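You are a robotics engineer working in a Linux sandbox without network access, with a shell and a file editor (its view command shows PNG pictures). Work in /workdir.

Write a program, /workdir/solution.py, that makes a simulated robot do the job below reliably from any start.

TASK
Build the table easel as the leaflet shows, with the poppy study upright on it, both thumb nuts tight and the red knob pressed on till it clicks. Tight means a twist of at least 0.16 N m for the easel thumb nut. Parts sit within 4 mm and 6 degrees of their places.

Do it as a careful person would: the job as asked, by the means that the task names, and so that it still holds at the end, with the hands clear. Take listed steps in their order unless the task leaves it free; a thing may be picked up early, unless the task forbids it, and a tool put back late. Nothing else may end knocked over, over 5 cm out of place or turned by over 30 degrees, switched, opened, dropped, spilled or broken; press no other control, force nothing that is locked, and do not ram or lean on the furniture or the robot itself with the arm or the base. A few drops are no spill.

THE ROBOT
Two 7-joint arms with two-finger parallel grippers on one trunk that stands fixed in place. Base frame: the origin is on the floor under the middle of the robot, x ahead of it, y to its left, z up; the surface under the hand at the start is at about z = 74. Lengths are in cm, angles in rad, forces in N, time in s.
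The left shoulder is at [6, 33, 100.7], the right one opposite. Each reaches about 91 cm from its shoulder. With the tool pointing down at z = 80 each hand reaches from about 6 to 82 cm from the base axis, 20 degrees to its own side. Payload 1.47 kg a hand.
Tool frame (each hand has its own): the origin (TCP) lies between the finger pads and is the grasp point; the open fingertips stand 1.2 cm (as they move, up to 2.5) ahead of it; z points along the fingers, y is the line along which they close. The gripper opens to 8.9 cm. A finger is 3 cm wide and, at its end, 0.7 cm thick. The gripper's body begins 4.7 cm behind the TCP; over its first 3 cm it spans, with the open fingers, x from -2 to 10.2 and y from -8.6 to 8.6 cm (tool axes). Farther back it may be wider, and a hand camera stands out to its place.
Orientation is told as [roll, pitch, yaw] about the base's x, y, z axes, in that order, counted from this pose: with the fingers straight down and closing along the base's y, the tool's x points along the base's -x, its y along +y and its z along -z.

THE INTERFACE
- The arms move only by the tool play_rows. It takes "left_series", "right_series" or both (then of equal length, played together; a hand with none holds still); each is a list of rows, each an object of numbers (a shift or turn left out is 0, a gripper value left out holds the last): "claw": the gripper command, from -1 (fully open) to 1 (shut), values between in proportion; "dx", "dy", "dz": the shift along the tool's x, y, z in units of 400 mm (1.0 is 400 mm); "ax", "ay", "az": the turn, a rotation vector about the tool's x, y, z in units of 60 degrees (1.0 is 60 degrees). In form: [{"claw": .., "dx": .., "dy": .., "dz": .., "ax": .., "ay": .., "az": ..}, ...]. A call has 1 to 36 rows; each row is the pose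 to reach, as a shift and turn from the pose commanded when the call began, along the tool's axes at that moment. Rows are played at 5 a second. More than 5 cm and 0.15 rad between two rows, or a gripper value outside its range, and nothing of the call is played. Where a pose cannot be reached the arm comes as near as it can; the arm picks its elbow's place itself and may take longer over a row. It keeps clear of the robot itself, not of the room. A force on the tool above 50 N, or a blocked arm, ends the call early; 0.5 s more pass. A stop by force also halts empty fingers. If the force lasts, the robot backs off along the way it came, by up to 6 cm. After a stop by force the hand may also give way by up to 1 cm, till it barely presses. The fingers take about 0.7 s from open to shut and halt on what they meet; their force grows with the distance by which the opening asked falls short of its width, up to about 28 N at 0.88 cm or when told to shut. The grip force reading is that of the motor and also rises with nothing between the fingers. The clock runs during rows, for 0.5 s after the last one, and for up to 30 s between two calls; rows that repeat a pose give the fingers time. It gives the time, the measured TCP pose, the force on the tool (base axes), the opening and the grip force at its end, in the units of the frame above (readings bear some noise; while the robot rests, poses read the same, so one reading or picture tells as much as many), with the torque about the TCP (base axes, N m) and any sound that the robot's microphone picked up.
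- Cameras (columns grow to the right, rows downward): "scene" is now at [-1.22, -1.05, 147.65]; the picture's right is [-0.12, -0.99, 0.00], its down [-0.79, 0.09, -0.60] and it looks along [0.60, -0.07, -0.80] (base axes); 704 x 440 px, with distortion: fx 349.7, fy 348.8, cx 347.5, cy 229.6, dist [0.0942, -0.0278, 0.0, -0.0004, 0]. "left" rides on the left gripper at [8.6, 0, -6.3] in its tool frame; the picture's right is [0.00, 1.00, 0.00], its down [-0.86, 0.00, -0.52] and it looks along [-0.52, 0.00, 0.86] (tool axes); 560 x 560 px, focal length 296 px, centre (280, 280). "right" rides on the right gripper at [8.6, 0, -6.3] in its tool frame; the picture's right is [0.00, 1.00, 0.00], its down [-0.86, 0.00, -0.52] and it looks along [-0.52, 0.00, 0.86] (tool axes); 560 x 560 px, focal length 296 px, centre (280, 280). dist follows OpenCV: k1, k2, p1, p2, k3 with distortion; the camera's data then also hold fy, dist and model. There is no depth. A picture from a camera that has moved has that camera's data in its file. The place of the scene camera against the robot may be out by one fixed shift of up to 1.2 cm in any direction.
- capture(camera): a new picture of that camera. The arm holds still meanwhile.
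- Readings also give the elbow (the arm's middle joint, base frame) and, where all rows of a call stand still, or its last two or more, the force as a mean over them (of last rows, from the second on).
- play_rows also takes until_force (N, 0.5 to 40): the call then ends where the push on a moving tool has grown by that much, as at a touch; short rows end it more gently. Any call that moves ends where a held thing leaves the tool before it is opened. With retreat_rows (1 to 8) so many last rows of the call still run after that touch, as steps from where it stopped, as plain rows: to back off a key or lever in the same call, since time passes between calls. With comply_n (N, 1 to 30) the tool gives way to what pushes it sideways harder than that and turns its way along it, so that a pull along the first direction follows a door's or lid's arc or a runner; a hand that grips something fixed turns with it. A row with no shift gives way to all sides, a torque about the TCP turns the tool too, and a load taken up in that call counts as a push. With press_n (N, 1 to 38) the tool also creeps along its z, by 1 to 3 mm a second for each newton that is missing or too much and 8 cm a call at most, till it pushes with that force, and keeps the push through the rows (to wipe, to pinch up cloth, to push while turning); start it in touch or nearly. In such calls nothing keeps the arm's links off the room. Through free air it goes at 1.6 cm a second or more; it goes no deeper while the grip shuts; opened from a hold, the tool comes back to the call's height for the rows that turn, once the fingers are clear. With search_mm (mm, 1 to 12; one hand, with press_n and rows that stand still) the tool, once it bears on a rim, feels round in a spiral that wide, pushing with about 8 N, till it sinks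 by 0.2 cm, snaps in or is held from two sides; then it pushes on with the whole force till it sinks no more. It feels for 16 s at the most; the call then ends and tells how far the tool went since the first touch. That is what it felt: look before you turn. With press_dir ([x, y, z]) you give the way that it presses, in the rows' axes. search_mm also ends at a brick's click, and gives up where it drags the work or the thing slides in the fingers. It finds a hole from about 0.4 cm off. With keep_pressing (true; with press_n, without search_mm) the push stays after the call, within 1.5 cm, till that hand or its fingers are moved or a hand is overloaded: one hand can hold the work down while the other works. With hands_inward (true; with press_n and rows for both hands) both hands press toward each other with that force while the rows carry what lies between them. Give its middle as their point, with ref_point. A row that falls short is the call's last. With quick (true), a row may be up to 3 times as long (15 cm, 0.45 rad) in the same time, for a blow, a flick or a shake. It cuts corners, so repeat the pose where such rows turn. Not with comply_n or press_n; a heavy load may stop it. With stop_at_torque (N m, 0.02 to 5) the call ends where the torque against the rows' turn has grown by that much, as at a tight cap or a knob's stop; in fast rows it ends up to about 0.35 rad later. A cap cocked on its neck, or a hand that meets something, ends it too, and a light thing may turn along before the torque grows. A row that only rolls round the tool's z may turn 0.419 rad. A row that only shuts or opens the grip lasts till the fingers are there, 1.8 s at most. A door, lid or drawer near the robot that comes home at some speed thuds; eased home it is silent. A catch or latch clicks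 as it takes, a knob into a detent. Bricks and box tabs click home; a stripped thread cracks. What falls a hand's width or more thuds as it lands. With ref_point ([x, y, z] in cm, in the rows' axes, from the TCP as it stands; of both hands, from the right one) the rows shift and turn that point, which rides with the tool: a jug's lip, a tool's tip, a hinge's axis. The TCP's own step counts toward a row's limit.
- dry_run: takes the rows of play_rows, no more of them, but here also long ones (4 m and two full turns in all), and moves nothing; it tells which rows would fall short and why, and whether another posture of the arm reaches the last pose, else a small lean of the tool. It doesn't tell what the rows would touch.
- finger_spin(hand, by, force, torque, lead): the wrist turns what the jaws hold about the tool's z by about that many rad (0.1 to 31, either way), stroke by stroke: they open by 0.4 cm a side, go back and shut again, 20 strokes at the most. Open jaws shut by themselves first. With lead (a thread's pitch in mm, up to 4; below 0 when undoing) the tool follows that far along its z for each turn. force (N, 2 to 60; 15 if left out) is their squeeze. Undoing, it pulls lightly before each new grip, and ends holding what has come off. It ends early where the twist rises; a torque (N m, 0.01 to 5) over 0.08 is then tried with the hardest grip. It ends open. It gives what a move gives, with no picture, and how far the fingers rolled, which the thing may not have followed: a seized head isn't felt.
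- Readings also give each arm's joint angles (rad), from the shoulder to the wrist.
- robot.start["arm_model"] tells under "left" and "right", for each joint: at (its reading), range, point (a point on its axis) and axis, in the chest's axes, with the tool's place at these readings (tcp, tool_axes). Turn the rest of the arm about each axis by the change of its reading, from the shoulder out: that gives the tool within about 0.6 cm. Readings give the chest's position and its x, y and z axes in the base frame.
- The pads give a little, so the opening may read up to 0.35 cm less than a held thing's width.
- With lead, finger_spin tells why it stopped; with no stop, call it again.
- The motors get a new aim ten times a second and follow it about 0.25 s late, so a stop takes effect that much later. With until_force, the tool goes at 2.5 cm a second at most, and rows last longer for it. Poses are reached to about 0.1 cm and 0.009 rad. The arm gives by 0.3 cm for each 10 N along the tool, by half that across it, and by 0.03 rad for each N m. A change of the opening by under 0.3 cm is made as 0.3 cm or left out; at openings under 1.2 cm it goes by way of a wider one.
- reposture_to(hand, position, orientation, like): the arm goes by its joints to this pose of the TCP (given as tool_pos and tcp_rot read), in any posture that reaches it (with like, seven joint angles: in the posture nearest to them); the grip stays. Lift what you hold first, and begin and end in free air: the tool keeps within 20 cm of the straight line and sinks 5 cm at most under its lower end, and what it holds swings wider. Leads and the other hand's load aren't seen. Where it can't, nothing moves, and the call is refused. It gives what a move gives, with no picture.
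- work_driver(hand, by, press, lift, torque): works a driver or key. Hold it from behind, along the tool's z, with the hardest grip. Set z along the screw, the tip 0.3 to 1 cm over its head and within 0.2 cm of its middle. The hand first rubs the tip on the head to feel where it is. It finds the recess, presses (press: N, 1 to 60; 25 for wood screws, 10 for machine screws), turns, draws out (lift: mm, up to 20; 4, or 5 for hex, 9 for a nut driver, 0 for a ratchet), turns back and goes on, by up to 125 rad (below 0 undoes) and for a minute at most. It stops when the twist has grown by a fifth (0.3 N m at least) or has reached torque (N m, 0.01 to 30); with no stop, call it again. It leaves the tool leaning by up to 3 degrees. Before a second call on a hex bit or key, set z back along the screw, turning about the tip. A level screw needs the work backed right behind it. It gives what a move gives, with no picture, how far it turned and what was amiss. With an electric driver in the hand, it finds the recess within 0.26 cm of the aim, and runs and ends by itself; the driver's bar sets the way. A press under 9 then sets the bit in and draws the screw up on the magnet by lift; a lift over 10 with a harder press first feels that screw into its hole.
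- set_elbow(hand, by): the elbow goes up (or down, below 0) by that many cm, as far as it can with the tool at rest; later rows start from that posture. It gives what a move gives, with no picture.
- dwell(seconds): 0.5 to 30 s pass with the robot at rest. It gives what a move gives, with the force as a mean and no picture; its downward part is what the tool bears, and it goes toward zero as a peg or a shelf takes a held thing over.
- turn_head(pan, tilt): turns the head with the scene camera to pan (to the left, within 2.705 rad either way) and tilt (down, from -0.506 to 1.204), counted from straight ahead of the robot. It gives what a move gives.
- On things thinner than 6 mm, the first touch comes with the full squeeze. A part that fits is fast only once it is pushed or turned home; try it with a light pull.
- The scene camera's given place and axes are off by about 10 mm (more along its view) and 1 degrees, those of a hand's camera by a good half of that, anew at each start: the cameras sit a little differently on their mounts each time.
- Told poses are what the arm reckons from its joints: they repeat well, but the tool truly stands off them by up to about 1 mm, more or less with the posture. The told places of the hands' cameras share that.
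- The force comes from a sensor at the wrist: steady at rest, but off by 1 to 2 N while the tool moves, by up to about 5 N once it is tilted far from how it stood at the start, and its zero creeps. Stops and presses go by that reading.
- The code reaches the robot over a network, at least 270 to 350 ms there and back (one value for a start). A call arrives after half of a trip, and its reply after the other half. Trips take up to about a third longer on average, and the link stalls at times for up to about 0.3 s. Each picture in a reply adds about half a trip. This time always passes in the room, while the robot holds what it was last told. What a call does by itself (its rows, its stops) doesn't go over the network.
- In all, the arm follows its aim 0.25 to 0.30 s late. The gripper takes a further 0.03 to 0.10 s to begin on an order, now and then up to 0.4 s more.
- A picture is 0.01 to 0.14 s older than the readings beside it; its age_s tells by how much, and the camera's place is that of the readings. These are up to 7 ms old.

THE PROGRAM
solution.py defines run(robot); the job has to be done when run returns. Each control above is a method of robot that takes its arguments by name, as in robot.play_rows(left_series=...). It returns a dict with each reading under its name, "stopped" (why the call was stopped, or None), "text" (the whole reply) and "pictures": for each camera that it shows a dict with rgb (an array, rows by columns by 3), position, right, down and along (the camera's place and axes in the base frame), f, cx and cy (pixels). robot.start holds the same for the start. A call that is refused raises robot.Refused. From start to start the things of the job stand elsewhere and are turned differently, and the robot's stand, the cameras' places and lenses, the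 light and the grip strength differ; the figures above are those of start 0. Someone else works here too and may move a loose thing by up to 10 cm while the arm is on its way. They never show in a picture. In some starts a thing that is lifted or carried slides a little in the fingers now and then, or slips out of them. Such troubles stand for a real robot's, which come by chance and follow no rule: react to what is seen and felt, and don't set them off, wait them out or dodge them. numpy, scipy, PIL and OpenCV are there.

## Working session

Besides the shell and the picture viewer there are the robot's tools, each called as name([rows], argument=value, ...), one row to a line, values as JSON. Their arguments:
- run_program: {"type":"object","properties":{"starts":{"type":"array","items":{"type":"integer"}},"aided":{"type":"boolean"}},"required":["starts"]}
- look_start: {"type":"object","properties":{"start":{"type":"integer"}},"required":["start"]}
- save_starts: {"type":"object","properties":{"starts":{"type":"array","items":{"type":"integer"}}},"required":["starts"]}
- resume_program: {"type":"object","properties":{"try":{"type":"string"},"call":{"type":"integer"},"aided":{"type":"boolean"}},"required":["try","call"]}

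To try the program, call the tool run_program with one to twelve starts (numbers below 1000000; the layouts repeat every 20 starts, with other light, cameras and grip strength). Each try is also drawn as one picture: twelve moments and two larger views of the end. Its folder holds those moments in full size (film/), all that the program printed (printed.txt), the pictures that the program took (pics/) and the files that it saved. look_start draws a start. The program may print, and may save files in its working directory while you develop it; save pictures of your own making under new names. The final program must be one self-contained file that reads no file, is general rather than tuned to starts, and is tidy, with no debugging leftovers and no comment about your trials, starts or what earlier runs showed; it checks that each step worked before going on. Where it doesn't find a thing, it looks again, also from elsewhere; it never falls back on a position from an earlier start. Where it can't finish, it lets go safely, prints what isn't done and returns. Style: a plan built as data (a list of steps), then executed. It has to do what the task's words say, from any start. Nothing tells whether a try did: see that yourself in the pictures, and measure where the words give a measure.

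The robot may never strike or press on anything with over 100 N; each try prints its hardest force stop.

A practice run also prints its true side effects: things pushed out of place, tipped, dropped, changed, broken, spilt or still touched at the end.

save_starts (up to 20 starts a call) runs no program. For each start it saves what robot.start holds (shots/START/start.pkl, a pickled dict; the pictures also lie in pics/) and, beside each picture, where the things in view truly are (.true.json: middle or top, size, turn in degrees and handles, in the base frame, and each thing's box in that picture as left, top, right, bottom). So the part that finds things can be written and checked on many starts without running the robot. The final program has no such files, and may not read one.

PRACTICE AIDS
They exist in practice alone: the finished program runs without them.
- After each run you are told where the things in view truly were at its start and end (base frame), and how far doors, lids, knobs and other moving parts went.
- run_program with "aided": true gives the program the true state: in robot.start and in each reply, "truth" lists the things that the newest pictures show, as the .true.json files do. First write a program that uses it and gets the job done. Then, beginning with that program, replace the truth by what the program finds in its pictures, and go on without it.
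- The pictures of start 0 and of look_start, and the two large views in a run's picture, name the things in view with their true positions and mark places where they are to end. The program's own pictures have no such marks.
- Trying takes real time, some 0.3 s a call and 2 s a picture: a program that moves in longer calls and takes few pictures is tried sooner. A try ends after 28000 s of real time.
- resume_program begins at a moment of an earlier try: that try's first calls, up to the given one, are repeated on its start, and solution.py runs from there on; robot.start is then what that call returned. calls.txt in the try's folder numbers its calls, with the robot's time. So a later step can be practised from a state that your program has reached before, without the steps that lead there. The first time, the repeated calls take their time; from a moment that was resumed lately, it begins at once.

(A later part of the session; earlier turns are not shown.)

```bash
cd /workdir && cat src/e_arm.py src/f_parts.py
```

```text
# ---------------------------------------------------------------------------- the arms

class Trouble(Exception):
    """A step did not go as planned."""


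class Linkage:
    """The kinematics of one arm, for many postures at once."""
    WRISTS = ((0.0, 1.3), (1.5, 1.0), (-1.5, 1.0), (0.0, -0.7))
    NATURAL = np.array([0.0, 0.0, 0.5, 0.0, 0.12, 0.0, 0.0])
    LEVER = 25.0

    def __init__(self, start, side):
        model = start["arm_model"][side]
        chest = pose(start["chest position"], Rotation.from_matrix(
            np.transpose(start["chest axes"])).as_matrix())
        self.zero = np.array(model["at"], float)
        self.points = moved(chest, model["point"])
        self.axes = unit(model["axis"]) @ chest[:3, :3].T
        self.tool = chest @ pose(model["tcp"], Rotation.from_matrix(
            np.transpose(model["tool_axes"])).as_matrix())
        self.shoulder = self.points[0]
        self.low, self.high = np.transpose(model["range"]) + [[0.1], [-0.1]]
        self.low[3], self.high[3] = 0.35, 2.4
        self.screws = np.zeros((7, 4, 4))
        self.screws[:, :3, :3] = np.cross(np.eye(3), self.axes[:, None])
        self.screws[:, :3, 3] = np.cross(self.points, self.axes)

    def forward(self, q):
        """Tool poses, and each joint's point and axis."""
        angle = (q - self.zero)[..., None, None]
        steps = (np.eye(4) + np.sin(angle) * self.screws
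                 + (1 - np.cos(angle)) * (self.screws @ self.screws))
        for k in range(1, 7):
            steps[:, k] = steps[:, k - 1] @ steps[:, k]
        turned = steps[..., :3, :3]
        return (steps[:, 6] @ self.tool, (turned @ self.points[..., None])[..., 0]
                + steps[..., :3, 3], (turned @ self.axes[..., None])[..., 0])

    def strain(self, q):
        """How awkward the postures are, and the slope of that."""
        over = np.maximum(q - self.high + 0.4, 0) + np.minimum(q - self.low - 0.4, 0)
        flat = np.maximum(0.45 - abs(q[:, 5]), 0)
        slope = 2 * self.NATURAL * q + 8 * over
        slope[:, 5] -= 8 * flat * np.sign(q[:, 5])
        return (self.NATURAL * q ** 2 + 4 * over ** 2).sum(1) + 4 * flat ** 2, slope

    def follow(self, q, goals, rounds=8, relax=0.0):
        """Postures near q that reach the goals, and whether they do."""
        for k in range(rounds + 1):
            T, points, axes = self.forward(q)
            error = np.hstack([(goals[:, :3, 3] - T[:, :3, 3]) / self.LEVER, Rotation.from_matrix(
                goals[:, :3, :3] @ T[:, :3, :3].transpose(0, 2, 1)).as_rotvec()])
            if k == rounds:
                return q, np.linalg.norm(error, axis=1) < 0.004
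            J = np.concatenate([np.cross(axes, T[:, None, :3, 3] - points) / self.LEVER, axes], 2)
            drift = -relax * self.strain(q)[1] * (k < rounds - 4)
            error -= (drift[:, None] @ J)[:, 0]
            step = drift + (J @ np.linalg.solve(J.transpose(0, 2, 1) @ J + 5e-4 * np.eye(6),
                                                error[..., None]))[..., 0]
            q = q + step / np.maximum(abs(step).max(1, keepdims=True) / 0.45, 1)
            if relax and k < rounds // 3:
                q[:, 6] = wrapped(q[:, 6])
                q[:, :6] = np.clip(q[:, :6], self.low[:6], self.high[:6])
            else:
                q = np.clip(q, self.low, self.high)

    def solve(self, goals):
        """Easy postures for the goals: the goals' indices and the postures."""
        wrist = goals[:, :3, 3] - 22 * goals[:, :3, 2] - self.shoulder
        index = np.repeat(np.flatnonzero(np.linalg.norm(wrist, axis=1) < 74), len(self.WRISTS))
        q = np.tile([0, 0.1, 0, 1.5, 0, 0, 0], (len(index), 1))
        if not len(index):
            return index, q
        q[:, 0] = np.arctan2(wrist[index, 1], wrist[index, 0]) * np.sign(self.axes[0, 2])
        q[:, 4:6] = np.tile(self.WRISTS, (len(index) // len(self.WRISTS), 1))
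        T, _, axes = self.forward(q)
        now, wanted = T[:, :3, 0], goals[index, :3, 0]
        q[:, 6] = np.arctan2((np.cross(now, wanted) * axes[:, 6]).sum(1), (now * wanted).sum(1))
        q, reached = self.follow(q, goals[index], 30, relax=0.15)
        return index[reached], q[reached]

    def gaps(self, q, obstacles, enough=3.0):
        """The least gap between the links and the obstacles in each posture."""
        return self.links(q).clearance(obstacles, enough).reshape(-1, 4).min(1)

    def links(self, q):
        """Four boxes for each posture: upper arm, two parts of the forearm, wrist."""
        T, p, axes = self.forward(q)
        back = T[:, :3, 2]
        elbow_end = p[:, 3] + 0.45 * (p[:, 4] - p[:, 3])
        a = np.stack([p[:, 1], p[:, 3], elbow_end, p[:, 5]], 1)
        b = np.stack([p[:, 3], elbow_end, p[:, 5], T[:, :3, 3] - 24.7 * back], 1)
        along = unit(b - a)
        across = unit(np.cross(axes[:, [3, 3, 3, 5]], along))
        half = np.zeros(a.shape) + [[6.5, 8.5, 6.0], [6.0, 8.5, 5.0], [5.0, 5.5, 3.5], [4.6, 6.0, 4.2]]
        half[..., 2] += np.linalg.norm(b - a, axis=2) / 2
        return Boxes((a + b) / 2, np.stack([across, np.cross(along, across), along], 3), half)


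class Arm:
    """One arm with its gripper and camera."""

    def __init__(self, robot, side):
        self.robot, self.side = robot, side
        self.linkage = Linkage(robot.start, side)
        self.mount = Guess(cm=(0.45, 0.45, 0.9), rad=0.01)
        self.load, self.grip = None, None
        self.read(robot.start)
        self.aim = self.tool

    def read(self, reply):
        self.reply = reply
        value = {key.removeprefix(self.side + "_"): v for key, v in reply.items()}
        self.tool = pose(value["tool_pos"],
                         Rotation.from_euler("xyz", value["tcp_rot"]).as_matrix() @ DOWN)
        self.chain = [self.tool]
        self.joints = np.array(value["joint angles"], float)
        self.opening = float(value["opening"])
        self.force = np.array(value["contact_force"], float)

    def command(self, name, **arguments):
        """Makes a call; tells whether it was taken."""
        try:
            self.read(getattr(self.robot, name)(**arguments))
        except self.robot.Refused as refusal:
            LOG("refused", name, refusal)
            return False
        LOG("  ", self.side, name, self.reply["stopped"], "force", self.force, "opening", self.opening)
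        if self.load and "left the tool" in (self.reply["stopped"] or ""):
            self.aim = self.tool
            raise Trouble(f"the {self.load.kind.name} slipped out of the fingers")
        return True

    def play(self, poses, opening=None, **options):
        """Plays the poses as rows; tells whether the last one was reached."""
        for first in range(0, len(poses), 36):
            rows = []
            for T in poses[first:first + 36]:
                twist = to_twist(inv(self.aim) @ T) / np.repeat([40, PI / 3], 3)
                rows.append(dict(zip(("dx", "dy", "dz", "ax", "ay", "az"), map(float, twist))))
                if opening is not None:
                    rows[-1]["claw"] = float(np.clip(1 - 2 * opening / WIDE_OPEN, -1, 1))
            if not self.command("play_rows", **{f"{self.side}_series": rows}, **options):
                raise Trouble(f"a move of the {self.side} arm was refused")
            distance, angle = gap(T, self.tool)
            if self.reply["stopped"] or distance > 0.6 or angle > 0.04:
                self.aim = self.tool
                return False
            self.aim = T
        return True

    def path(self, *goals, step=3.5, start=None):
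        poses = [self.aim if start is None else start]
        for goal in goals:
            distance, angle = gap(poses[-1], goal)
            n = int(max(distance / step, angle / 0.11)) + 1
            poses += between(poses[-1], goal, np.arange(1, n + 1) / n)
        return poses[1:]

    def move(self, *goals, step=3.5, opening=None, **options):
        return self.play(self.path(*goals, step=step), opening, **options)

    def press(self, poses, way, force, **options):
        """Plays rows while the tool presses along a way."""
        self.play(poses, press_n=force, press_dir=(way @ self.aim[:3, :3]).tolist(), **options)
        self.aim = self.tool

    def set_fingers(self, opening):
        if abs(opening - self.opening) > 0.25:
            self.play([self.aim], opening)

    def swing(self, q, goal=None):
        """Goes straight by the joints to a posture. A swing that is refused is made in two
        halves, or as rows if it is short."""
        tools = self.linkage.forward(np.linspace(self.joints, q, 9))[0]
        goal = tools[-1] if goal is None else goal
        angles = Rotation.from_matrix(goal[:3, :3] @ DOWN).as_euler("xyz")
        if self.command("reposture_to", hand=self.side, position=goal[:3, 3].tolist(),
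                        orientation=angles.tolist(), like=q.tolist()):
            self.aim = goal
        elif abs(q - self.joints).max() > 0.45:
            self.swing((self.joints + q) / 2)
            self.swing(q, goal)
        else:
            self.move(*tools[2:-1:2], goal)
        if self.reply["stopped"] or gap(goal, self.tool)[0] > 1.0:
            self.aim = self.tool
            raise Trouble(f"the {self.side} arm was stopped on its way")

    def holds(self):
        """Whether the fingers are still as far apart as their load is wide."""
        return self.opening > self.grip.width - 0.5

    def hand(self, opening=None):
        """The gripper and what it holds, in the tool frame."""
        boxes = hand_boxes(self.opening if opening is None else opening)
        if self.load:
            boxes += self.load.shape.hull.at(self.load.local)
        return boxes

    def boxes(self):
        return self.linkage.links(self.joints[None]) + self.hand().at(self.tool)

    def capture(self, other):
        """A picture. The other arm may stand in it."""
        picture = self.robot.capture(camera=self.side)["pictures"][self.side]
        axes = np.column_stack([picture[key] for key in ("right", "down", "along")])
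        tool = pose(picture["position"], Rotation.from_matrix(axes).as_matrix()) @ inv(CAMERA)
        self.chain = [tool, Guess(cm=0.08, rad=0.003)]
        robot = hand_boxes(self.opening)[:-3].grown(0.1).at(tool)
        robot += other.linkage.links(other.joints[None])
        robot += hand_boxes(other.opening).grown(0.15).at(other.tool)
        return View(picture, self.chain + [CAMERA, self.mount], robot)


# ---------------------------------------------------------------------------- the parts

def base_shape():
    arc = [(11.5, 7.55), (11.37, 7.87), (11.05, 8.0)]
    half = arc + [(-x, y) for x, y in arc[::-1]]
    shape = Shape().prism(half + [(-x, -y) for x, y in half], "z", 0, 2.8, ends=(False, True))
    for x in (-7.5, 7.5):
        shape.window(x, 2, 2.8, 0.84, 0.84).window(x, 5.05, 2.8, 0.54, 1.84)
    shape.ring((-7, -5, 2.8), Z, 2.27, hole=True).ring((7, -5, 2.8), Z, 1.87, hole=True)
    return shape.window(0, 2, 2.8, 1.04, 0.54).solid((-11.5, -8, 0), (11.5, 8, 2.8))


def upright_shape():
    shape = Shape().block((-0.8, -0.8, 0), (0.8, 0.8, 17.3)).rod(0.27, 17.3, 19.7, ends=(False, True))
    for side in (-Y, Y):
        shape.ring(0.8 * side + 5.6 * Z, side, 0.44, hole=True).mark("dark", side, 0.8 * side + 5.6 * Z)
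    for side in (-X, X, -Y, Y):
        shape.mark("white", side, 18.2 * Z, 18.7 * Z, 19.2 * Z)
    return shape


def mast_shape():
    shape = Shape().block((-1, -0.5, 0), (1, 0.5, 23.6)).rod(0.3, 23.6, 24.4, ends=(False, True))
    for side in (-Y, Y):
        shape.mark("beech", side, 0.2 * side + 24.05 * Z)
    return shape


def study_shape():
    shape = Shape().block((-6.2, -0.25, 0), (6.2, 0.25, 13.8))
    return shape.mark("poppy", -Y, (-2, -0.25, 10), (-1, -0.25, 9), (2.5, -0.25, 7))


def brace_shape():
    outline = [(-1.55, 0), (2, 0), (2, 2.4), (-1, 4.8), (-2, 4.8), (-2, 2.05), (-1.55, 2.05)]
    shape = Shape().prism(outline, "x", -0.5, 0.5)
    shape.solid((-0.5, -1.55, 0), (0.5, 2, 2.4)).solid((-0.5, -2, 2.05), (0.5, -1, 4.8))
    slope = Boxes.of(((-0.5, 0, -1.8), (0.5, 3.84, 0))).at(shift(0, -1, 4.8) @ turn(X, -0.6747))
    shape.hull += slope
    shape.core += slope.grown(-0.04)
    return shape


def ledge_shape():
    outline = [(-2.55, 0), (2.55, 0), (2.55, 1.4), (-0.75, 1.4), (-0.75, 2.2), (-1.25, 2.2),
               (-1.25, 1.4), (-2.05, 1.4), (-2.05, 2.2), (-2.55, 2.2)]
    shape = Shape().prism(outline, "x", -10, 10).solid((-10, -2.55, 0), (10, 2.55, 1.4))
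    shape.solid((-10, -2.55, 1.3), (10, -2.05, 2.2)).solid((-10, -1.25, 1.3), (10, -0.75, 2.2))
    for z, side in ((0, -1), (1.4, 1)):
        for x, half in ((-7.5, (0.88, 0.88)), (0, (1.09, 0.59)), (7.5, (0.88, 0.88))):
            shape.window(x, 0.95, z, *half, side)
    return shape


def rail_shape():
    shape = Shape().block((-9.2, -1.2, 0), (9.2, 1.2, 1.2))
    for z, side in ((0, -1), (1.2, 1)):
        shape.window(0, 0, z, 1.09, 0.59, side)
        shape.ring((-7.5, 0, z), side * Z, 0.38, hole=True).ring((7.5, 0, z), side * Z, 0.38, hole=True)
    return shape


def clamp_shape():
    outline = [(-1.85, 0), (-1.3, 0), (-1.3, 0.6), (1.15, 0.6), (1.15, 0), (1.85, 0), (1.85, 1.8),
               (-1.85, 1.8)]
    shape = Shape().prism(outline, "x", -2.6, 2.6).solid((-2.6, -1.85, 0.6), (2.6, 1.85, 1.8))
    shape.solid((-2.6, -1.85, 0), (2.6, -1.3, 0.7)).solid((-2.6, 1.15, 0), (2.6, 1.85, 0.7))
    shape.mark("dark", Z, (0, 0.6, 1.8)).mark("beech", Z, (0, -0.6, 1.8))
    return shape.window(0, 0.5, 1.8, 1.06, 0.56).window(0, 0.5, 0.6, 1.06, 0.56, -1)


def disc_shape(radius, height, bore):
    shape = Shape().rod(radius, 0, height)
    for side, level in ((-Z, 0 * Z), (Z, height * Z)):
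        shape.ring(level, side, bore, hole=True)
    return shape


def cup_shape(radius, height, inner):
    return Shape().rod(radius, 0, height).ring((0, 0, height), Z, inner, hole=True)


def knob_shape():
    shape = Shape().rod(0.87, 0, 0.8, ends=(True, False)).rod(1.08, 1.2, 1.8, ends=(False, False))
    shape.ring((0, 0, 1.75), Z, 1.07, faces=((0.7, 0.7), (0, 1)))
    shape.ring((0, 0, 1.2), -Z, 1.05, faces=((0.6, 0.8), (0, 1)))
    return shape.solid((-0.55, -0.55, 0), (0.55, 0.55, 2.2))


def tray_shape():
    shape = Shape().block((-7.4, -3, 0), (7.4, 3, 0.6))
    for x in (-5.7, -1.9):
        shape.solid((x - 0.7, -0.55, 0.6), (x + 0.7, 2.3, 1.6))
    for x in (1.9, 5.7):
        shape.block((x - 0.5, -2, 0.6), (x + 0.5, 2, 1.5))
    return shape


def leaflet_shape():
    slope = shift(0, 0, 0.5) @ turn(X, -0.495)
    shape = Shape().line((-21, 0, 0.5), (21, 0, 0.5), -Y, -Y)
    for x in (-21, 21):
        shape.line((x, 0, 0.5), moved(slope, (x, 0, 20)), Z - Y, Z - Y)
    shape.hull = Boxes.of(((-21.2, 0, 0), (21.2, 2, 31))).at(slope) + Boxes.of(((-21.2, 0, 0), (21.2, 15, 1)))
    shape.core = shape.hull.grown(-0.4)
    return shape


@dataclass(eq=False)
class Grip:
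    """The tool's pose in a part's frame, the part's width there, and how unwelcome the grip is."""
    T: np.ndarray
    width: float
    cost: float
    play: float = 0.7


def grips(points, pointing, cameras, width, leans, cost=0.0, play=0.7, corner=False):
    """Grips whose fingertips reach as deep as a point, with the camera on one of the given sides.

    leans maps each lean about the line of closing to its cost; below 0 the hand leans toward the
    camera. With corner, a leaning fingertip has its leading corner near the point.
    """
    found = []
    for point, camera, (lean, extra) in itertools.product(points, cameras, leans.items()):
        square = pose(point, np.column_stack([camera, np.cross(pointing, camera), pointing]))
        tip = shift(corner * 0.7 * np.sign(lean), 0, -TIP_CORNER * abs(np.sin(lean)))
        T = square @ tip @ turn(Y, lean) @ shift(0, 0, -finger_reach(width))
        found.append(Grip(T, width, cost + extra, play))
    return found


@dataclass(eq=False)
class Kind:
    """A sort of thing: its look, its grips, the ways in which it can lie (the usual one first),
    and either the turns that change nothing about it or the axis about which it is round."""
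    name: str
    shape: Shape
    colour: str
    grips: list = ()
    lies: tuple = (SAME,)
    turns: tuple = (SAME,)
    axis: np.ndarray = None
    keep_level: bool = False

    def __post_init__(self):
        self.rests = []
        for T in self.lies:
            corners = self.shape.body.at(T).corners().reshape(-1, 3)
            middle = (corners.min(0) + corners.max(0)) / 2
            self.rests.append(shift(-middle[0], -middle[1], -corners[:, 2].min()) @ T)
        if self.axis is not None:
            self.turns = [T @ turn(self.axis, k * PI / 8) for T in self.turns for k in range(16)]


HALF_TURN = (SAME, turn(Z, PI))
ON_BACK, ON_SIDE, OVER = turn(X, -PI / 2), turn(Y, PI / 2), turn(Y, PI)
FAR = {0.55: 6, 0.8: 6.5, 1.0: 7}    # leans that serve only to fetch a thing from far off
POSTS = {-0.26: 0, -0.1: 0.6, -0.45: 1.0}

KINDS = {kind.name: kind for kind in (
    Kind("base", base_shape(), "beech", (
        grips([(-7, -7.3, 1.5)], -Z, (X, -X), 1.4, {0: 0, 0.25: 1}, play=1.1)
        + grips([(-10.05, -5, 1.5)], -Z, (Y, -Y), 2.9, {0: 0, 0.25: 1}, play=1.1)
        + grips([(9.77, 5.05, 1.5), (-9.77, 5.05, 1.5)], -Z, (Y, -Y), 3.46, {0: 1.5}, play=0.21))),
    Kind("leaflet", leaflet_shape(), "white"),
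    Kind("tray", tray_shape(), "walnut"),
    Kind("stand", Shape().block((-6.9, -3, 0), (6.9, 3, 3.3)), "walnut"),
    Kind("study", study_shape(), "white",
         grips([(-3.5, 0, 12.1), (3.5, 0, 12.1)], -Z, (X, -X), 0.5, {0: 0, 0.3: 0.4, -0.3: 0.6}),
         (ON_BACK,)),
    Kind("ledge", ledge_shape(), "beech", (
        grips([(x, -1.65, 1.52) for x in (-2, 0, 2)], -Z, (X, -X), 1.8, {0: 0}, play=0.45)
        + grips([(x, 0, 0.2) for x in (-3, 0, 3)], -Z, (X, -X), 5.1, {0: 1, 0.3: 1.5, -0.3: 1.5})
        + grips([(0, 0, 2.0)], Z, (X, -X), 5.1, {0: 6}))),
    Kind("rail", rail_shape(), "beech",
         grips([(-3.75, 0, 0.2), (3.75, 0, 0.2)], -Z, (X,), 2.4, {0: 0, 0.25: 0.5, -0.25: 0.7}),
         turns=HALF_TURN + tuple(shift(0, 0, 1.2) @ OVER @ T for T in HALF_TURN)),
    Kind("upright", upright_shape(), "beech", (
        grips([(0, 0.6, 9), (0, 0.6, 11)], Y, (Z,), 1.6, POSTS)
        + grips([(0.6, 0, 9)], X, (Z,), 1.6, POSTS, cost=1)
        + grips([(0, 0.6, 9)], Y, (Z, -Z), 1.6, {0: 6, 0.5: 6.5})),
        (ON_BACK, ON_SIDE @ ON_BACK), HALF_TURN),
    Kind("mast", mast_shape(), "walnut", (
        grips([(0, 0.35, 11.5), (0, 0.35, 13.5)], Y, (Z,), 2.0, POSTS)
        + grips([(0, 0.35, 12)], Y, (Z, -Z), 2.0, {0: 6, 0.4: 6.5})), (ON_BACK,), HALF_TURN),
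    Kind("clamp", clamp_shape(), "beech", (
        grips([(0, 0, 0.75)], -Z, (Y, -Y), 5.2, {0: 0.3, 0.3: 0.8, -0.3: 0.8})
        + grips([(0, 0, 0.2)], -Z, (X, -X), 3.7, {0: 0, 0.3: 0.5, -0.3: 0.5, **FAR})
        + grips([(0, 0, 0.2)], -Z, (Y, -Y), 5.2, FAR))),
    Kind("brace", brace_shape(), "walnut", (
        grips([(0, -0.1, 2.3)], -Z, (Y,), 1.0, {-0.46: 0, -0.62: 0.4})
        + grips([(0, -0.1, 2.3)], -Z, (-Y,), 1.0, {0.46: 1.5, 0.7: 0.8})
        + grips([(0, 0, 1.5)], -Z, (Y, -Y), 1.0, {0: 6, **FAR})),
        (SAME, ON_SIDE, inv(ON_SIDE))),
    Kind("pot", cup_shape(2.18, 5.0, 1.94), "clay",
         grips([(0, 0, 2.3)], -Z, (X,), 4.4, {0.35: 0, 0.6: 0.3, -0.35: 0.5, 0: 0.5}),
         axis=Z, keep_level=True),
    Kind("beaker", cup_shape(1.77, 6.2, 1.53), "green",
         grips([(0, 0, 3.0)], -Z, (X,), 3.6, {0.35: 0, 0.6: 0.3, -0.35: 0.5, 0: 0.5}),
         axis=Z, keep_level=True),
    Kind("knob", knob_shape(), "red",
         grips([(0, 0, 0.7)], -Z, (X,), 2.2, {0: 0}, corner=True)
         + grips([(0, 0, 0.3)], -Z, (X,), 2.2, FAR, corner=True), axis=Z),
    Kind("nut", disc_shape(1.16, 1.3, 0.3), "brass",
         grips([(0, 0, 0.25)], -Z, (X,), 2.35, {0: 0, **FAR}, corner=True),
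         turns=(SAME, shift(0, 0, 1.3) @ OVER), axis=Z),
    Kind("washer", disc_shape(1.0, 0.3, 0.34), "white",
         grips([(0, 0, -0.2)], -Z, (X,), 2.0, {0: 0}, play=0.4)
         + grips([(0, 0, 0.08)], -Z, (X,), 2.0, {0: 3}, play=0.4), axis=Z),
    Kind("pin", Shape().rod(0.4, -2.6, 2.6, axis=Y), "brass",
         grips([(0, -2.35, -1.25)], -Z, (-Y,), 0.8, {-0.44: 0}, play=0.5)
         + grips([(0, -2.45, -0.3)], -Z, (-Y,), 0.8, {0: 6}, play=0.5),
         turns=HALF_TURN, axis=Y))}
```

```bash
cd /workdir && cat src/g_scene.py src/h_motion.py
```

```text
# ---------------------------------------------------------------------------- the scene

class Chart:
    """Pictures laid onto a level plane over the table: rows along x, columns along y."""
    CELL, ORIGIN, SIZE = 0.3, np.array([12.0, -78.0]), (340, 430)

    def __init__(self, views, colour, height, known):
        to_world = np.array([[0, self.CELL, self.ORIGIN[0]], [self.CELL, 0, self.ORIGIN[1]],
                             [0, 0, TABLE + height], [0, 0, 1]])
        total = np.zeros(self.SIZE + (2,), np.float32)
        for view in views:
            clear = view.clear_of(view.robot + known)
            lens = np.array([[view.f, 0, view.centre[0]], [0, view.f, view.centre[1]], [0, 0, 1]])
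            total += cv2.warpPerspective(
                np.float32(np.dstack([view.shows(colour) * clear, clear])),
                lens @ inv(view.T)[:3] @ to_world, self.SIZE[::-1],
                flags=cv2.INTER_LINEAR | cv2.WARP_INVERSE_MAP)
        self.seen = total[..., 1] > 0.5
        self.share = total[..., 0] / (total[..., 1] + 0.2)

    @classmethod
    def cells(cls, points):
        return np.int32(np.round((np.asarray(points)[..., :2] - cls.ORIGIN) / cls.CELL))

    @classmethod
    def stamp(cls, boxes, reach):
        """The boxes' footprint, in a square of cells about the origin."""
        mask = np.zeros((2 * reach + 1,) * 2, np.uint8)
        for corners in boxes.corners():
            points = np.int32(np.round((corners[:, 1::-1] / cls.CELL + reach) * 8))
            cv2.fillConvexPoly(mask, cv2.convexHull(points), 1, shift=3)
        return mask

    def matches(self, boxes, turn_of_symmetry, allowed, count):
        """The likeliest poses of a footprint that has this colour inside and another round it."""
        radius = np.linalg.norm(boxes.corners()[..., :2], axis=2).max()
        yaws = np.arange(0, turn_of_symmetry, max(min(0.9 / radius, 0.26), 0.08))
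        scores, stamps = [], [self.stamp(boxes.at(turn(Z, yaw)), int(radius / self.CELL) + 6)
                              for yaw in yaws]
        for inside in stamps:
            rim = (cv2.dilate(inside, np.ones((9, 9))) - cv2.dilate(inside, np.ones((3, 3))))
            scores.append(cv2.filter2D(self.share, -1, np.float32(inside / inside.sum()
                                                                  - rim / rim.sum())))
        best, which = np.max(scores, 0) * allowed, np.argmax(scores, 0)
        found = []
        while len(found) < count and best.max() > max([0.2] + [0.6 * f[1] for f in found]):
            cell = np.unravel_index(best.argmax(), best.shape)
            x, y = self.ORIGIN + self.CELL * np.array(cell)
            found.append((shift(x, y, TABLE) @ turn(Z, yaws[which[cell]]), best[cell]))
            taken = np.argwhere(ndimage.binary_dilation(stamps[which[cell]], iterations=4))
            taken = np.clip(taken + cell - len(stamps[0]) // 2, 0, np.array(self.SIZE) - 1)
            best[tuple(taken.T)] = 0
        return found


class Thing:
    """One thing. Its guess is the pose of a pivot on its carrier (a hand, the base or, with
    None, the room), and the offset leads from that pivot to the thing's own frame."""

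    def __init__(self, kind):
        self.kind, self.shape = kind, kind.shape
        self.carrier, self.guess, self.offset = None, None, SAME
        self.seat = None

    @property
    def chain(self):
        return (self.carrier.chain if self.carrier else []) + [self.guess, self.offset]

    @property
    def local(self):
        return self.guess.T @ self.offset

    @property
    def T(self):
        return resolve(self.chain)[0]

    def set(self, local, carrier=None, pivot=None):
        """Without a pivot it gets a level one under its middle."""
        if pivot is None:
            boxes = self.shape.body.at(local)
            foot = (boxes.middle - boxes.extent())[:, 2].min()
            pivot = shift(*boxes.middle[0, :2], foot)
        self.carrier, self.guess, self.offset = carrier, Guess(pivot), inv(pivot) @ local

    def doubt(self, wide=1.0):
        """Opens the guess to a new fit, as far as the thing can have moved where it is."""
        if isinstance(self.carrier, Arm):
            self.guess.doubt((0.1 * wide, 0.07, 0.1 * wide), (0.015, 0.03 * wide, 0.015),
                             (1, 0, 1, 0, 1, 0))
        elif self.carrier:
            self.guess.doubt((0.05 * wide, 0.05 * wide, 0.08 * wide), 0.015 * wide, 0.7)
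        else:
            swing = min(0.2 / self.shape.body.half[0].max(), 0.08)
            self.guess.doubt((0.15 * wide, 0.15 * wide, 0.04), (0.003, 0.003, swing * wide),
                             (1, 1, 0, 0, 0, 1))


class Scene:
    """What is known about the table and the things on it."""
    STOCK = ("base", "leaflet", "stand", "study", "tray", "pin", "pin", "washer", "washer", "ledge",
             "rail", "upright", "upright", "mast", "clamp", "brace", "brace", "pot", "beaker",
             "knob", "nut", "nut")
    RIDERS = dict(stand=[("study", shift(0, 0, 0.6))],
                  tray=[("pin", shift(-5.7, 0, 2)), ("pin", shift(-1.9, 0, 2)),
                        ("washer", shift(1.9, 0, 1.5)), ("washer", shift(5.7, 0, 1.5))])

    def __init__(self):
        self.things = [Thing(KINDS[name]) for name in self.STOCK]
        self.base = self.things[0]
        self.top = np.ones(Chart.SIZE, bool)
        self.bare = np.zeros(Chart.SIZE, bool)
        self.near_edge = 15.0

    def room(self):
        """The table, the wall behind it, the clutter on its far left and the side wall."""
        edge = self.near_edge
        return Boxes.of(((edge - 1, -78, 60), (120, 130, TABLE)),
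                        ((edge + 70, -99, 60), (130, 130, 200)),
                        ((edge + 35, 50, 60), (120, 130, 102)), ((-50, -140, 60), (130, -90, 200)))

    def loose(self):
        """The parts that are not yet built in."""
        return [t for t in self.known() if t.kind.grips and t is not self.base and not t.carrier]

    def every(self, name):
        return [t for t in self.things if t.kind.name == name]

    def known(self, without=()):
        return [t for t in self.things if t.guess and t not in without
                and (self.base.guess or t.carrier is not self.base)]

    def boxes(self, without=(), which="hull"):
        return Boxes.join(getattr(t.shape, which).at(t.T) for t in self.known(without))

    def sightings(self, thing, views):
        cores = self.boxes([thing], "core")
        return [Sighting(view, thing.shape, thing.chain, view.robot + cores) for view in views]

    def measure(self, views, things, wide=1.0):
        """Fits the things to the views, the first within wider bounds; tells for each the share
        of its edges that were found. With two views the hands' poses are adjusted as well."""
        for thing in things:
            thing.doubt(wide if thing is things[0] else 1.0)
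        drifts = [view.chain[1] for view in views] if len(views) > 1 else []
        seen = [self.sightings(thing, views) for thing in things]
        rough = [(g, 4 * g.cov) for g in drifts] + [(t.guess, t.guess.cov) for t in things[::-1]]
        fit(sum(seen, []), [t.guess for t in things] + drifts, rough)
        LOG("measured", [(t.kind.name, [len(x) for x in s], round(support(s), 2)) for t, s in zip(things, seen)], SHOW(views, sum(seen, [])))
        return [support(s) for s in seen]

    def chart_table(self, views):
        """Finds the table top and the room on it that nothing unknown takes up."""
        chart = Chart(views, "table", 0, self.boxes().grown(0.5))
        bare = chart.share > 0.35
        rows = np.flatnonzero(bare.sum(1) > 0.5 * chart.seen.sum(1) + 20)
        self.near_edge = Chart.ORIGIN[0] + Chart.CELL * rows[0]
        depth = slice(rows[0], rows[0] + int(70 / Chart.CELL))
        columns = np.flatnonzero(bare[depth].sum(0) > 0.4 * chart.seen[depth].sum(0) + 10)
        self.top = np.zeros(Chart.SIZE, bool)
        self.top[depth, columns[0]:columns[-1] + 1] = True
        self.bare = self.top & ndimage.binary_closing(bare | ~chart.seen, iterations=2)

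    def candidates(self, kind, rest, views):
        """Rough level poses of a kind of thing, each with its likeness, among no known things."""
        if kind.name == "leaflet":
            x, y = np.indices(Chart.SIZE) * Chart.CELL + Chart.ORIGIN[:, None, None]
            behind = (abs(x - self.base.T[0, 3] - 16) < 12) & (abs(y - self.base.T[1, 3]) < 20)
            askew = turn(Z, -PI / 2 - 0.3)
            foot = Boxes.of(((-21, 0, 0), (21, 3, 1))).at(askew)
            return [(T @ askew @ inv(rest), 1.0) for T, _ in
                    Chart(views, kind.colour, 0, Boxes()).matches(foot, 0.61, behind, 1)]
        boxes = kind.shape.body.at(rest)
        height = (boxes.middle + boxes.extent())[:, 2].max()
        chart = Chart(views, kind.colour, 0.6 * height, self.boxes().grown(0.3))
        if kind.axis is not None and abs(rest[2, :3] @ kind.axis) > 0.9:
            return chart.matches(boxes, 0.01, self.top, 3)
        spins = 2 if boxes.extent()[:, :2].max() > 2.4 else 8
        return [(T @ turn(Z, 2 * PI * k / spins), likeness)
                for T, likeness in chart.matches(boxes, PI, self.top, 3) for k in range(spins)]

    def find(self, thing, views, ways=1):
        """Looks for a thing all over the table, lying in one of its first so many ways."""
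        kind, best = thing.kind, (0.95, None, SAME)
        thing.guess, thing.carrier = None, None
        cores = self.boxes(which="core")
        group = [(kind.shape, SAME)] + [(KINDS[name].shape, offset)
                                        for name, offset in self.RIDERS.get(kind.name, [])]
        for rest in kind.rests[:ways]:
            size = kind.shape.body.at(rest).extent().max(0)[:2]
            for T, likeness in self.candidates(kind, rest, views):
                guess = Guess(T, (*(0.4 + 0.03 * size), 0.02),
                              (0.002, 0.002, min(0.5 / size.max(), 0.2)))
                seen = [Sighting(view, shape, [guess, rest @ offset], view.robot + cores)
                        for view in views for shape, offset in group]
                fit(seen, [guess], [(guess, guess.cov)])
                score = support(seen) + 0.6 * likeness + 0.4 * (marked(seen) - 0.5)
                LOG("     ", kind.name, T[:2, 3], round(np.degrees(yaw_of(T))), likeness, support(seen), marked(seen))
                best = max(best, (score, guess, rest), key=lambda entry: entry[0])
        _, thing.guess, thing.offset = best
        return thing.guess is not None

    def calibrate(self, views):
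        """Finds the base and, from its several views, how the cameras sit on the hands."""
        mounts = list({view.chain[-1]: None for view in views})
        start, best = [(m.T, m.cov) for m in mounts], (0.75, None, None)
        wide, self.base.guess = Guess(cm=0.9, rad=(0.012, 0.012, 0.04)).cov, None
        for T, _ in self.candidates(self.base.kind, SAME, views)[:2]:
            for mount, (M, cov) in zip(mounts, start):
                mount.T, mount.home, mount.cov = M, M, cov
            self.base.guess = Guess(T, (1, 1, 0.02), (0.001, 0.001, 0.06))
            seen = [s for s in self.sightings(self.base, views) if len(s) > 40]
            slack = [Guess(cm=0.06, rad=0.002) for _ in seen]
            for s, guess in zip(seen, slack):
                s.chain = s.chain + [guess]
            fit(seen, [self.base.guess] + mounts + slack, [(guess, wide) for guess in slack])
            LOG("base", support(seen), [round(support([s]), 2) for s in seen])
            best = max(best, (support(seen), self.base.guess, [m.T for m in mounts]),
                       key=lambda entry: entry[0])
        _, self.base.guess, fitted = best
        for k, mount in enumerate(mounts):
            mount.T, mount.cov = (fitted[k], start[k][1] / 9) if fitted else start[k]
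            mount.home = mount.T
        return fitted is not None

    def refine(self, views):
        """Adjusts the cameras and the larger wooden things to each other."""
        things = [t for t in self.known() if t.kind.colour in ("beech", "walnut")]
        for thing in things:
            thing.guess.doubt((0.2, 0.2, 0.01), (0.001, 0.001, 0.02))
        links = {link: None for view in views for link in view.chain if isinstance(link, Guess)}
        fit([s for t in things for s in self.sightings(t, views)],
            [t.guess for t in things] + list(links), reaches=(2.5, 1.8))

    def take_stock(self, views):
        """Looks for every thing whose place is not known."""
        for thing in self.things:
            if not thing.guess and self.find(thing, views):
                for name, offset in self.RIDERS.get(thing.kind.name, []):
                    next(t for t in self.every(name) if not t.guess).set(thing.T @ offset)


# ---------------------------------------------------------------------------- planning moves

@dataclass(eq=False)
class Stance:
    """How an arm meets a part: the tool's pose there, and its pose and posture on the approach."""
    arm: Arm
    grip: Grip
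    T: np.ndarray
    hover: np.ndarray
    q: np.ndarray
    cost: float
    tag: int = 0

    def sweep(self):
        """The room that the arm takes from the approach to the part."""
        linkage, way = self.arm.linkage, self.hover[:3, 3] - self.T[:3, 3]
        q = np.vstack([self.q, linkage.follow(self.q[None], self.T[None])[0]])
        hand = hand_boxes(self.grip.width + 2 * self.grip.play)
        return linkage.links(q) + hand.at(along(self.T, way, np.linspace(0, 1, 4)))


def seconds(q, other):
    """About how long an arm takes between two postures."""
    return abs(q - other).max(-1) / 0.75


class Mover:
    """Plans and makes the arms' moves through free air."""

    def __init__(self, robot, scene):
        self.scene = scene
        self.arms = [Arm(robot, "left"), Arm(robot, "right")]
        self.trunk = Boxes.of(((-12, -50, 60), (15, 50, 76)), ((-10, -9, 60), (6, 9, 160)), *(
            arm.linkage.shoulder + [(-8, -8, -27), (8, 8, 8)] for arm in self.arms))
        self.random = np.random.default_rng(1)

    def other(self, arm):
        return self.arms[arm is self.arms[0]]

    def obstacles(self, arm):
        return self.scene.room() + self.scene.boxes([arm.load])

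    def postures(self, arm, tools, obstacles, way=None):
        """The easiest clear posture for each tool pose, and its cost: infinite if there is none.
        With a way, the posture is that for the pose shifted by it, and must lead back."""
        best, costs = np.zeros((len(tools), 7)), np.full(len(tools), np.inf)
        if not len(tools):
            return best, costs
        linkage = arm.linkage
        index, q = linkage.solve(tools)
        cost = np.zeros(len(index))
        for share in (0, 0.5, 1) if len(index) and way is not None else [0] * bool(len(index)):
            if share:
                q, reached = linkage.follow(q, along(tools[index], way, [share])[:, 0], 5)
                cost[~reached] = np.inf
            room = linkage.gaps(q, obstacles)
            cost += np.where(room > 1, 0.05 * (3 - room), np.inf)
            cost += linkage.strain(q)[0] / (1 if way is None else 3)
        cost += 0.08 * seconds(q, arm.joints)
        for k in np.argsort(-cost):
            best[index[k]], costs[index[k]] = q[k], cost[k]
        return best, costs

    def stances(self, wishes, parts, way, without):
        """Stances for the wishes (arm, grip) on a part at any of its poses, coming from way.
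        Each is tagged with the index of its pose."""
        room, things = self.scene.room() + self.trunk, self.scene.boxes(without)
        shares = np.linspace(0, 1, int(np.linalg.norm(way) / 2.5) + 2)
        clear = {}
        for grip in {grip: None for _, grip in wishes}:
            hand = hand_boxes(grip.width + 2 * grip.play)
            tools = np.reshape(parts, (-1, 4, 4)) @ grip.T
            tags = np.flatnonzero((tools[:, 2, 2] < 0.05) & (hand.gaps(tools, room, 0.2) > 0.05))
            gaps = hand.gaps(along(tools[tags], way, shares), things, 1.3).reshape(-1, len(shares))
            clear[grip] = [(tag, tools[tag], grip.cost + 1.5 * max(0.7 - gap.min(), 0))
                           for tag, gap in zip(tags, gaps) if gap.min() > 0.08 and gap[-1] > 0.6]
        found = []
        for arm in self.arms:
            options = [(grip, *entry) for who, grip in wishes if who is arm for entry in clear[grip]]
            q, costs = self.postures(arm, np.array([o[2] for o in options]),
                                     self.scene.room() + things, way)
            found += [Stance(arm, grip, T, pose(way) @ T, q[k], cost + costs[k], tag)
                      for k, (grip, tag, T, cost) in enumerate(options) if costs[k] < np.inf]
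        return sorted(found, key=lambda stance: stance.cost)

    def gaps(self, arm, q, obstacles):
        """Tool poses for the postures, and the least gap between arm and obstacles in each."""
        tools = arm.linkage.forward(q)[0]
        return tools, np.minimum(arm.hand().gaps(tools, obstacles + self.trunk, 3.5),
                                 arm.linkage.gaps(q, obstacles, 3.5))

    def passable(self, arm, a, b, obstacles):
        """Whether the joints can go straight from one posture to another. The gap to the
        obstacles may be small near the ends and must be wide between them."""
        tools, gaps = self.gaps(arm, np.linspace(a, b, int(abs(b - a).max() / 0.05) + 3), obstacles)
        gone = np.r_[0, np.cumsum(np.linalg.norm(np.diff(tools[:, :3, 3], axis=0), axis=1))]
        needed = np.minimum(gaps[0] + 0.15 * gone, gaps[-1] + 0.15 * (gone[-1] - gone))
        if arm.load and arm.load.kind.keep_level and (tools @ arm.load.local)[:, 2, 2].min() < 0.9:
            return False
        return (gaps > np.minimum(needed - np.clip(needed / 2, 0.05, 0.4), 3.2)).all()

    def raised(self, arm, q):
        """The posture, and the same with the hand higher up or drawn in."""
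        T = arm.linkage.forward(q[None])[0][0]
        inward = unit((arm.linkage.shoulder - T[:3, 3]) * (1, 1, 0))
        ways = [7 * Z, 15 * Z + 4 * inward, 24 * Z + 12 * inward, 4 * Z - 12 * T[:3, 2],
                8 * Z + 12 * inward, -5 * T[:3, 2]]
        goals = np.array([pose(way) @ T for way in ways])
        others, reached = arm.linkage.follow(np.tile(q, (len(goals), 1)), goals, 10)
        return np.vstack([q, others[reached]])

    def route(self, arm, q, obstacles):
        """The quickest clear list of postures that leads to q, or None."""
        linkage, random, n = arm.linkage, self.random, 90
        starts, ends = self.raised(arm, arm.joints), self.raised(arm, q)
        share = np.clip(random.uniform(-0.2, 1.2, (n, 1)) + random.normal(0, 0.3, (n, 7)), 0, 1)
        mixed = (1 - share) * random.choice(starts, n) + share * random.choice(ends, n)
        mixed[:, 1] -= random.uniform(0, 0.7, n)
        mixed[:, 0] += random.normal(0, 0.2, n)
        nodes = np.vstack([starts[1:], ends[1:], np.clip(mixed, linkage.low, linkage.high)])
        nodes = np.vstack([arm.joints, q, nodes[self.gaps(arm, nodes, obstacles)[1] > 2.5]])
        costs = 1.2 + seconds(nodes[:, None], nodes) + 0.05 * abs(nodes[:, None] - nodes).sum(2)
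        passable = functools.cache(lambda a, b: self.passable(arm, nodes[a], nodes[b], obstacles))
        for _ in range(400):
            lengths, onward = dijkstra(costs, indices=1, return_predecessors=True)
            if lengths[0] == np.inf:
                break
            route = [0]
            while route[-1] != 1:
                route.append(onward[route[-1]])
            closed = next((leg for leg in zip(route, route[1:]) if not passable(*leg)), None)
            if closed is None:
                return nodes[route[1:]]
            costs[closed] = costs[closed[::-1]] = np.inf
        return None

    def go(self, arm, goal, q):
        """Swings the arm to a pose and posture; tells whether there was a clear way."""
        route = self.route(arm, q, self.obstacles(arm) + self.other(arm).boxes())
        for stop in [] if route is None else route:
            arm.swing(stop, goal if np.array_equal(stop, q) else None)
        return route is not None

    def travel(self, arm, goal, q, needed=None, opening=WIDE_OPEN):
        """Takes the tool to the goal in posture q. The other arm makes way unless it holds a part;
        needed is further room that it must not take up. An empty hand travels wide open, or with
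        the given opening where it would not fit otherwise."""
        other = self.other(arm)
        self.withdraw(arm)
        if not arm.load and hand_boxes(WIDE_OPEN).at(goal).touch(self.obstacles(arm), 1.2):
            arm.set_fingers(min(opening, arm.opening))
        else:
            self.spread(arm)
        needed = arm.linkage.links(q[None]) + arm.hand().at(goal) + (needed or Boxes())
        if (needed.touch(other.boxes(), 2.5) and not other.load) or not self.go(arm, goal, q):
            if not other.load:
                self.retire(other)
            if not self.go(arm, goal, q):
                raise Trouble(f"there is no clear way for the {arm.side} arm")
        self.spread(arm)

    def spread(self, arm):
        """Opens an empty hand wide, out of its camera's way, where there is room."""
        obstacles = self.obstacles(arm) + self.other(arm).boxes()
        if not arm.load and not hand_boxes(WIDE_OPEN).at(arm.tool).touch(obstacles, 0.8):
            arm.set_fingers(WIDE_OPEN)

    def retire(self, arm):
        """Takes an arm out of the way, to its own side."""
        self.withdraw(arm)
        spot = pose((32, np.sign(arm.linkage.shoulder[1]) * 44, 108), DOWN)
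        if np.linalg.norm(spot[:3, 3] - arm.tool[:3, 3]) > 3:
            tools = np.array([spot @ turn(Z, k * PI / 6) for k in range(12)])
            q, costs = self.postures(arm, tools, self.obstacles(arm) + self.other(arm).boxes())
            best = np.argmin(costs + 0.3 * seconds(q, arm.joints))
            if costs[best] == np.inf or not self.go(arm, tools[best], q[best]):
                raise Trouble(f"the {arm.side} arm cannot make way")

    def withdraw(self, arm, wanted=0.5):
        """Backs the hand out in a straight line, if it stands close to anything."""
        obstacles = self.obstacles(arm) + self.other(arm).boxes()
        now = arm.hand().at(arm.tool).clearance(obstacles).min()
        if now >= wanted:
            return
        back, inward = -arm.tool[:3, 2], unit((arm.linkage.shoulder - arm.tool[:3, 3]) * (1, 1, 0))
        lengths, options = np.arange(1.0, 21.0), []
        for rank, way in enumerate(unit([back, Z, back + Z, back + 0.5 * inward, Z + inward, inward])):
            tools = along(arm.tool, way, lengths)
            q, reached = arm.linkage.follow(np.tile(arm.joints, (len(tools), 1)), tools, 8)
            gaps, links = arm.hand().gaps(tools, obstacles), arm.linkage.gaps(q, obstacles)
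            worst = np.minimum.accumulate(np.where(reached, np.minimum(gaps, links), -9))
            merit = np.minimum(gaps, 2.2) + 8 * np.minimum(worst - min(now, 0.25), 0)
            options += zip(merit - 0.03 * lengths - 0.1 * rank, tools)
        arm.move(max(options, key=lambda option: option[0])[1], step=2.5)

    def crossed(self, arm, q, taken):
        """For each posture, whether the taken room lies between it and the arm's own side."""
        outward = -np.sign(arm.linkage.shoulder[1] * arm.linkage.axes[0, 2])
        swung = (q[:, None] - np.outer([0.15, 0.3, 0.5], [outward, 0.3, 0, 0, 0, 0, 0])).reshape(-1, 7)
        return self.gaps(arm, swung, taken)[1].reshape(-1, 3).min(1) < 2.5

    def viewpoint(self, arm, point, taken, flaw, reach=(15, 25), heights=(0.25, 1.15)):
        """A tool pose and posture from which the arm's camera sees a point, with the arm clear of
        the taken room. flaw(tool) rates what the picture would lack."""
        n, random = 800, self.random
        bearing, height = random.uniform(-PI, PI, n), random.uniform(*heights, n)
        out = np.column_stack([np.cos(bearing) * np.cos(height), np.sin(bearing) * np.cos(height),
                               np.sin(height)])
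        sight = unit(random.normal(size=(n, 3)) * 0.12 - out)
        right = unit(np.cross(random.normal(size=(n, 3)) * 0.8 - Z, sight))
        cameras = np.tile(SAME, (n, 1, 1))
        cameras[:, :3] = np.stack([right, np.cross(sight, right), sight,
                                   point + out * random.uniform(*reach, (n, 1))], 2)
        tools = np.vstack([[arm.tool], cameras @ inv(CAMERA)])
        obstacles = self.obstacles(arm) + taken
        clear = (arm.hand().gaps(tools, obstacles + self.trunk, 2.5) > 2.2) & (tools[:, 2, 2] < 0.1)
        here = clear[0] and not arm.linkage.links(arm.joints[None]).touch(obstacles, 1.5)
        tools = tools[1:][clear[1:]][:250]
        q, costs = self.postures(arm, tools, obstacles + taken.grown(1.5))
        costs += 0.3 + 0.05 * seconds(q, arm.joints) + 3 * self.crossed(arm, q, taken)
        options = [(costs[k] + flaw(tools[k]), tools[k], q[k])
                   for k in np.argsort(costs)[:30] if costs[k] < np.inf]
        options += [(flaw(arm.tool), arm.tool, None)] * bool(here)
        LOG("viewpoints", len(tools), len(options), np.sort([o[0] for o in options])[:3])
        return [option[1:] for option in sorted(options, key=lambda option: option[0])]

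    def take_viewpoint(self, arm, *arguments, **options):
        for tool, q in self.viewpoint(arm, *arguments, **options)[:6]:
            try:
                if q is not None:
                    self.travel(arm, tool, q)
                return True
            except Trouble as trouble:
                LOG("viewpoint failed:", trouble)
                if arm.reply["stopped"]:
                    raise
        return False
```

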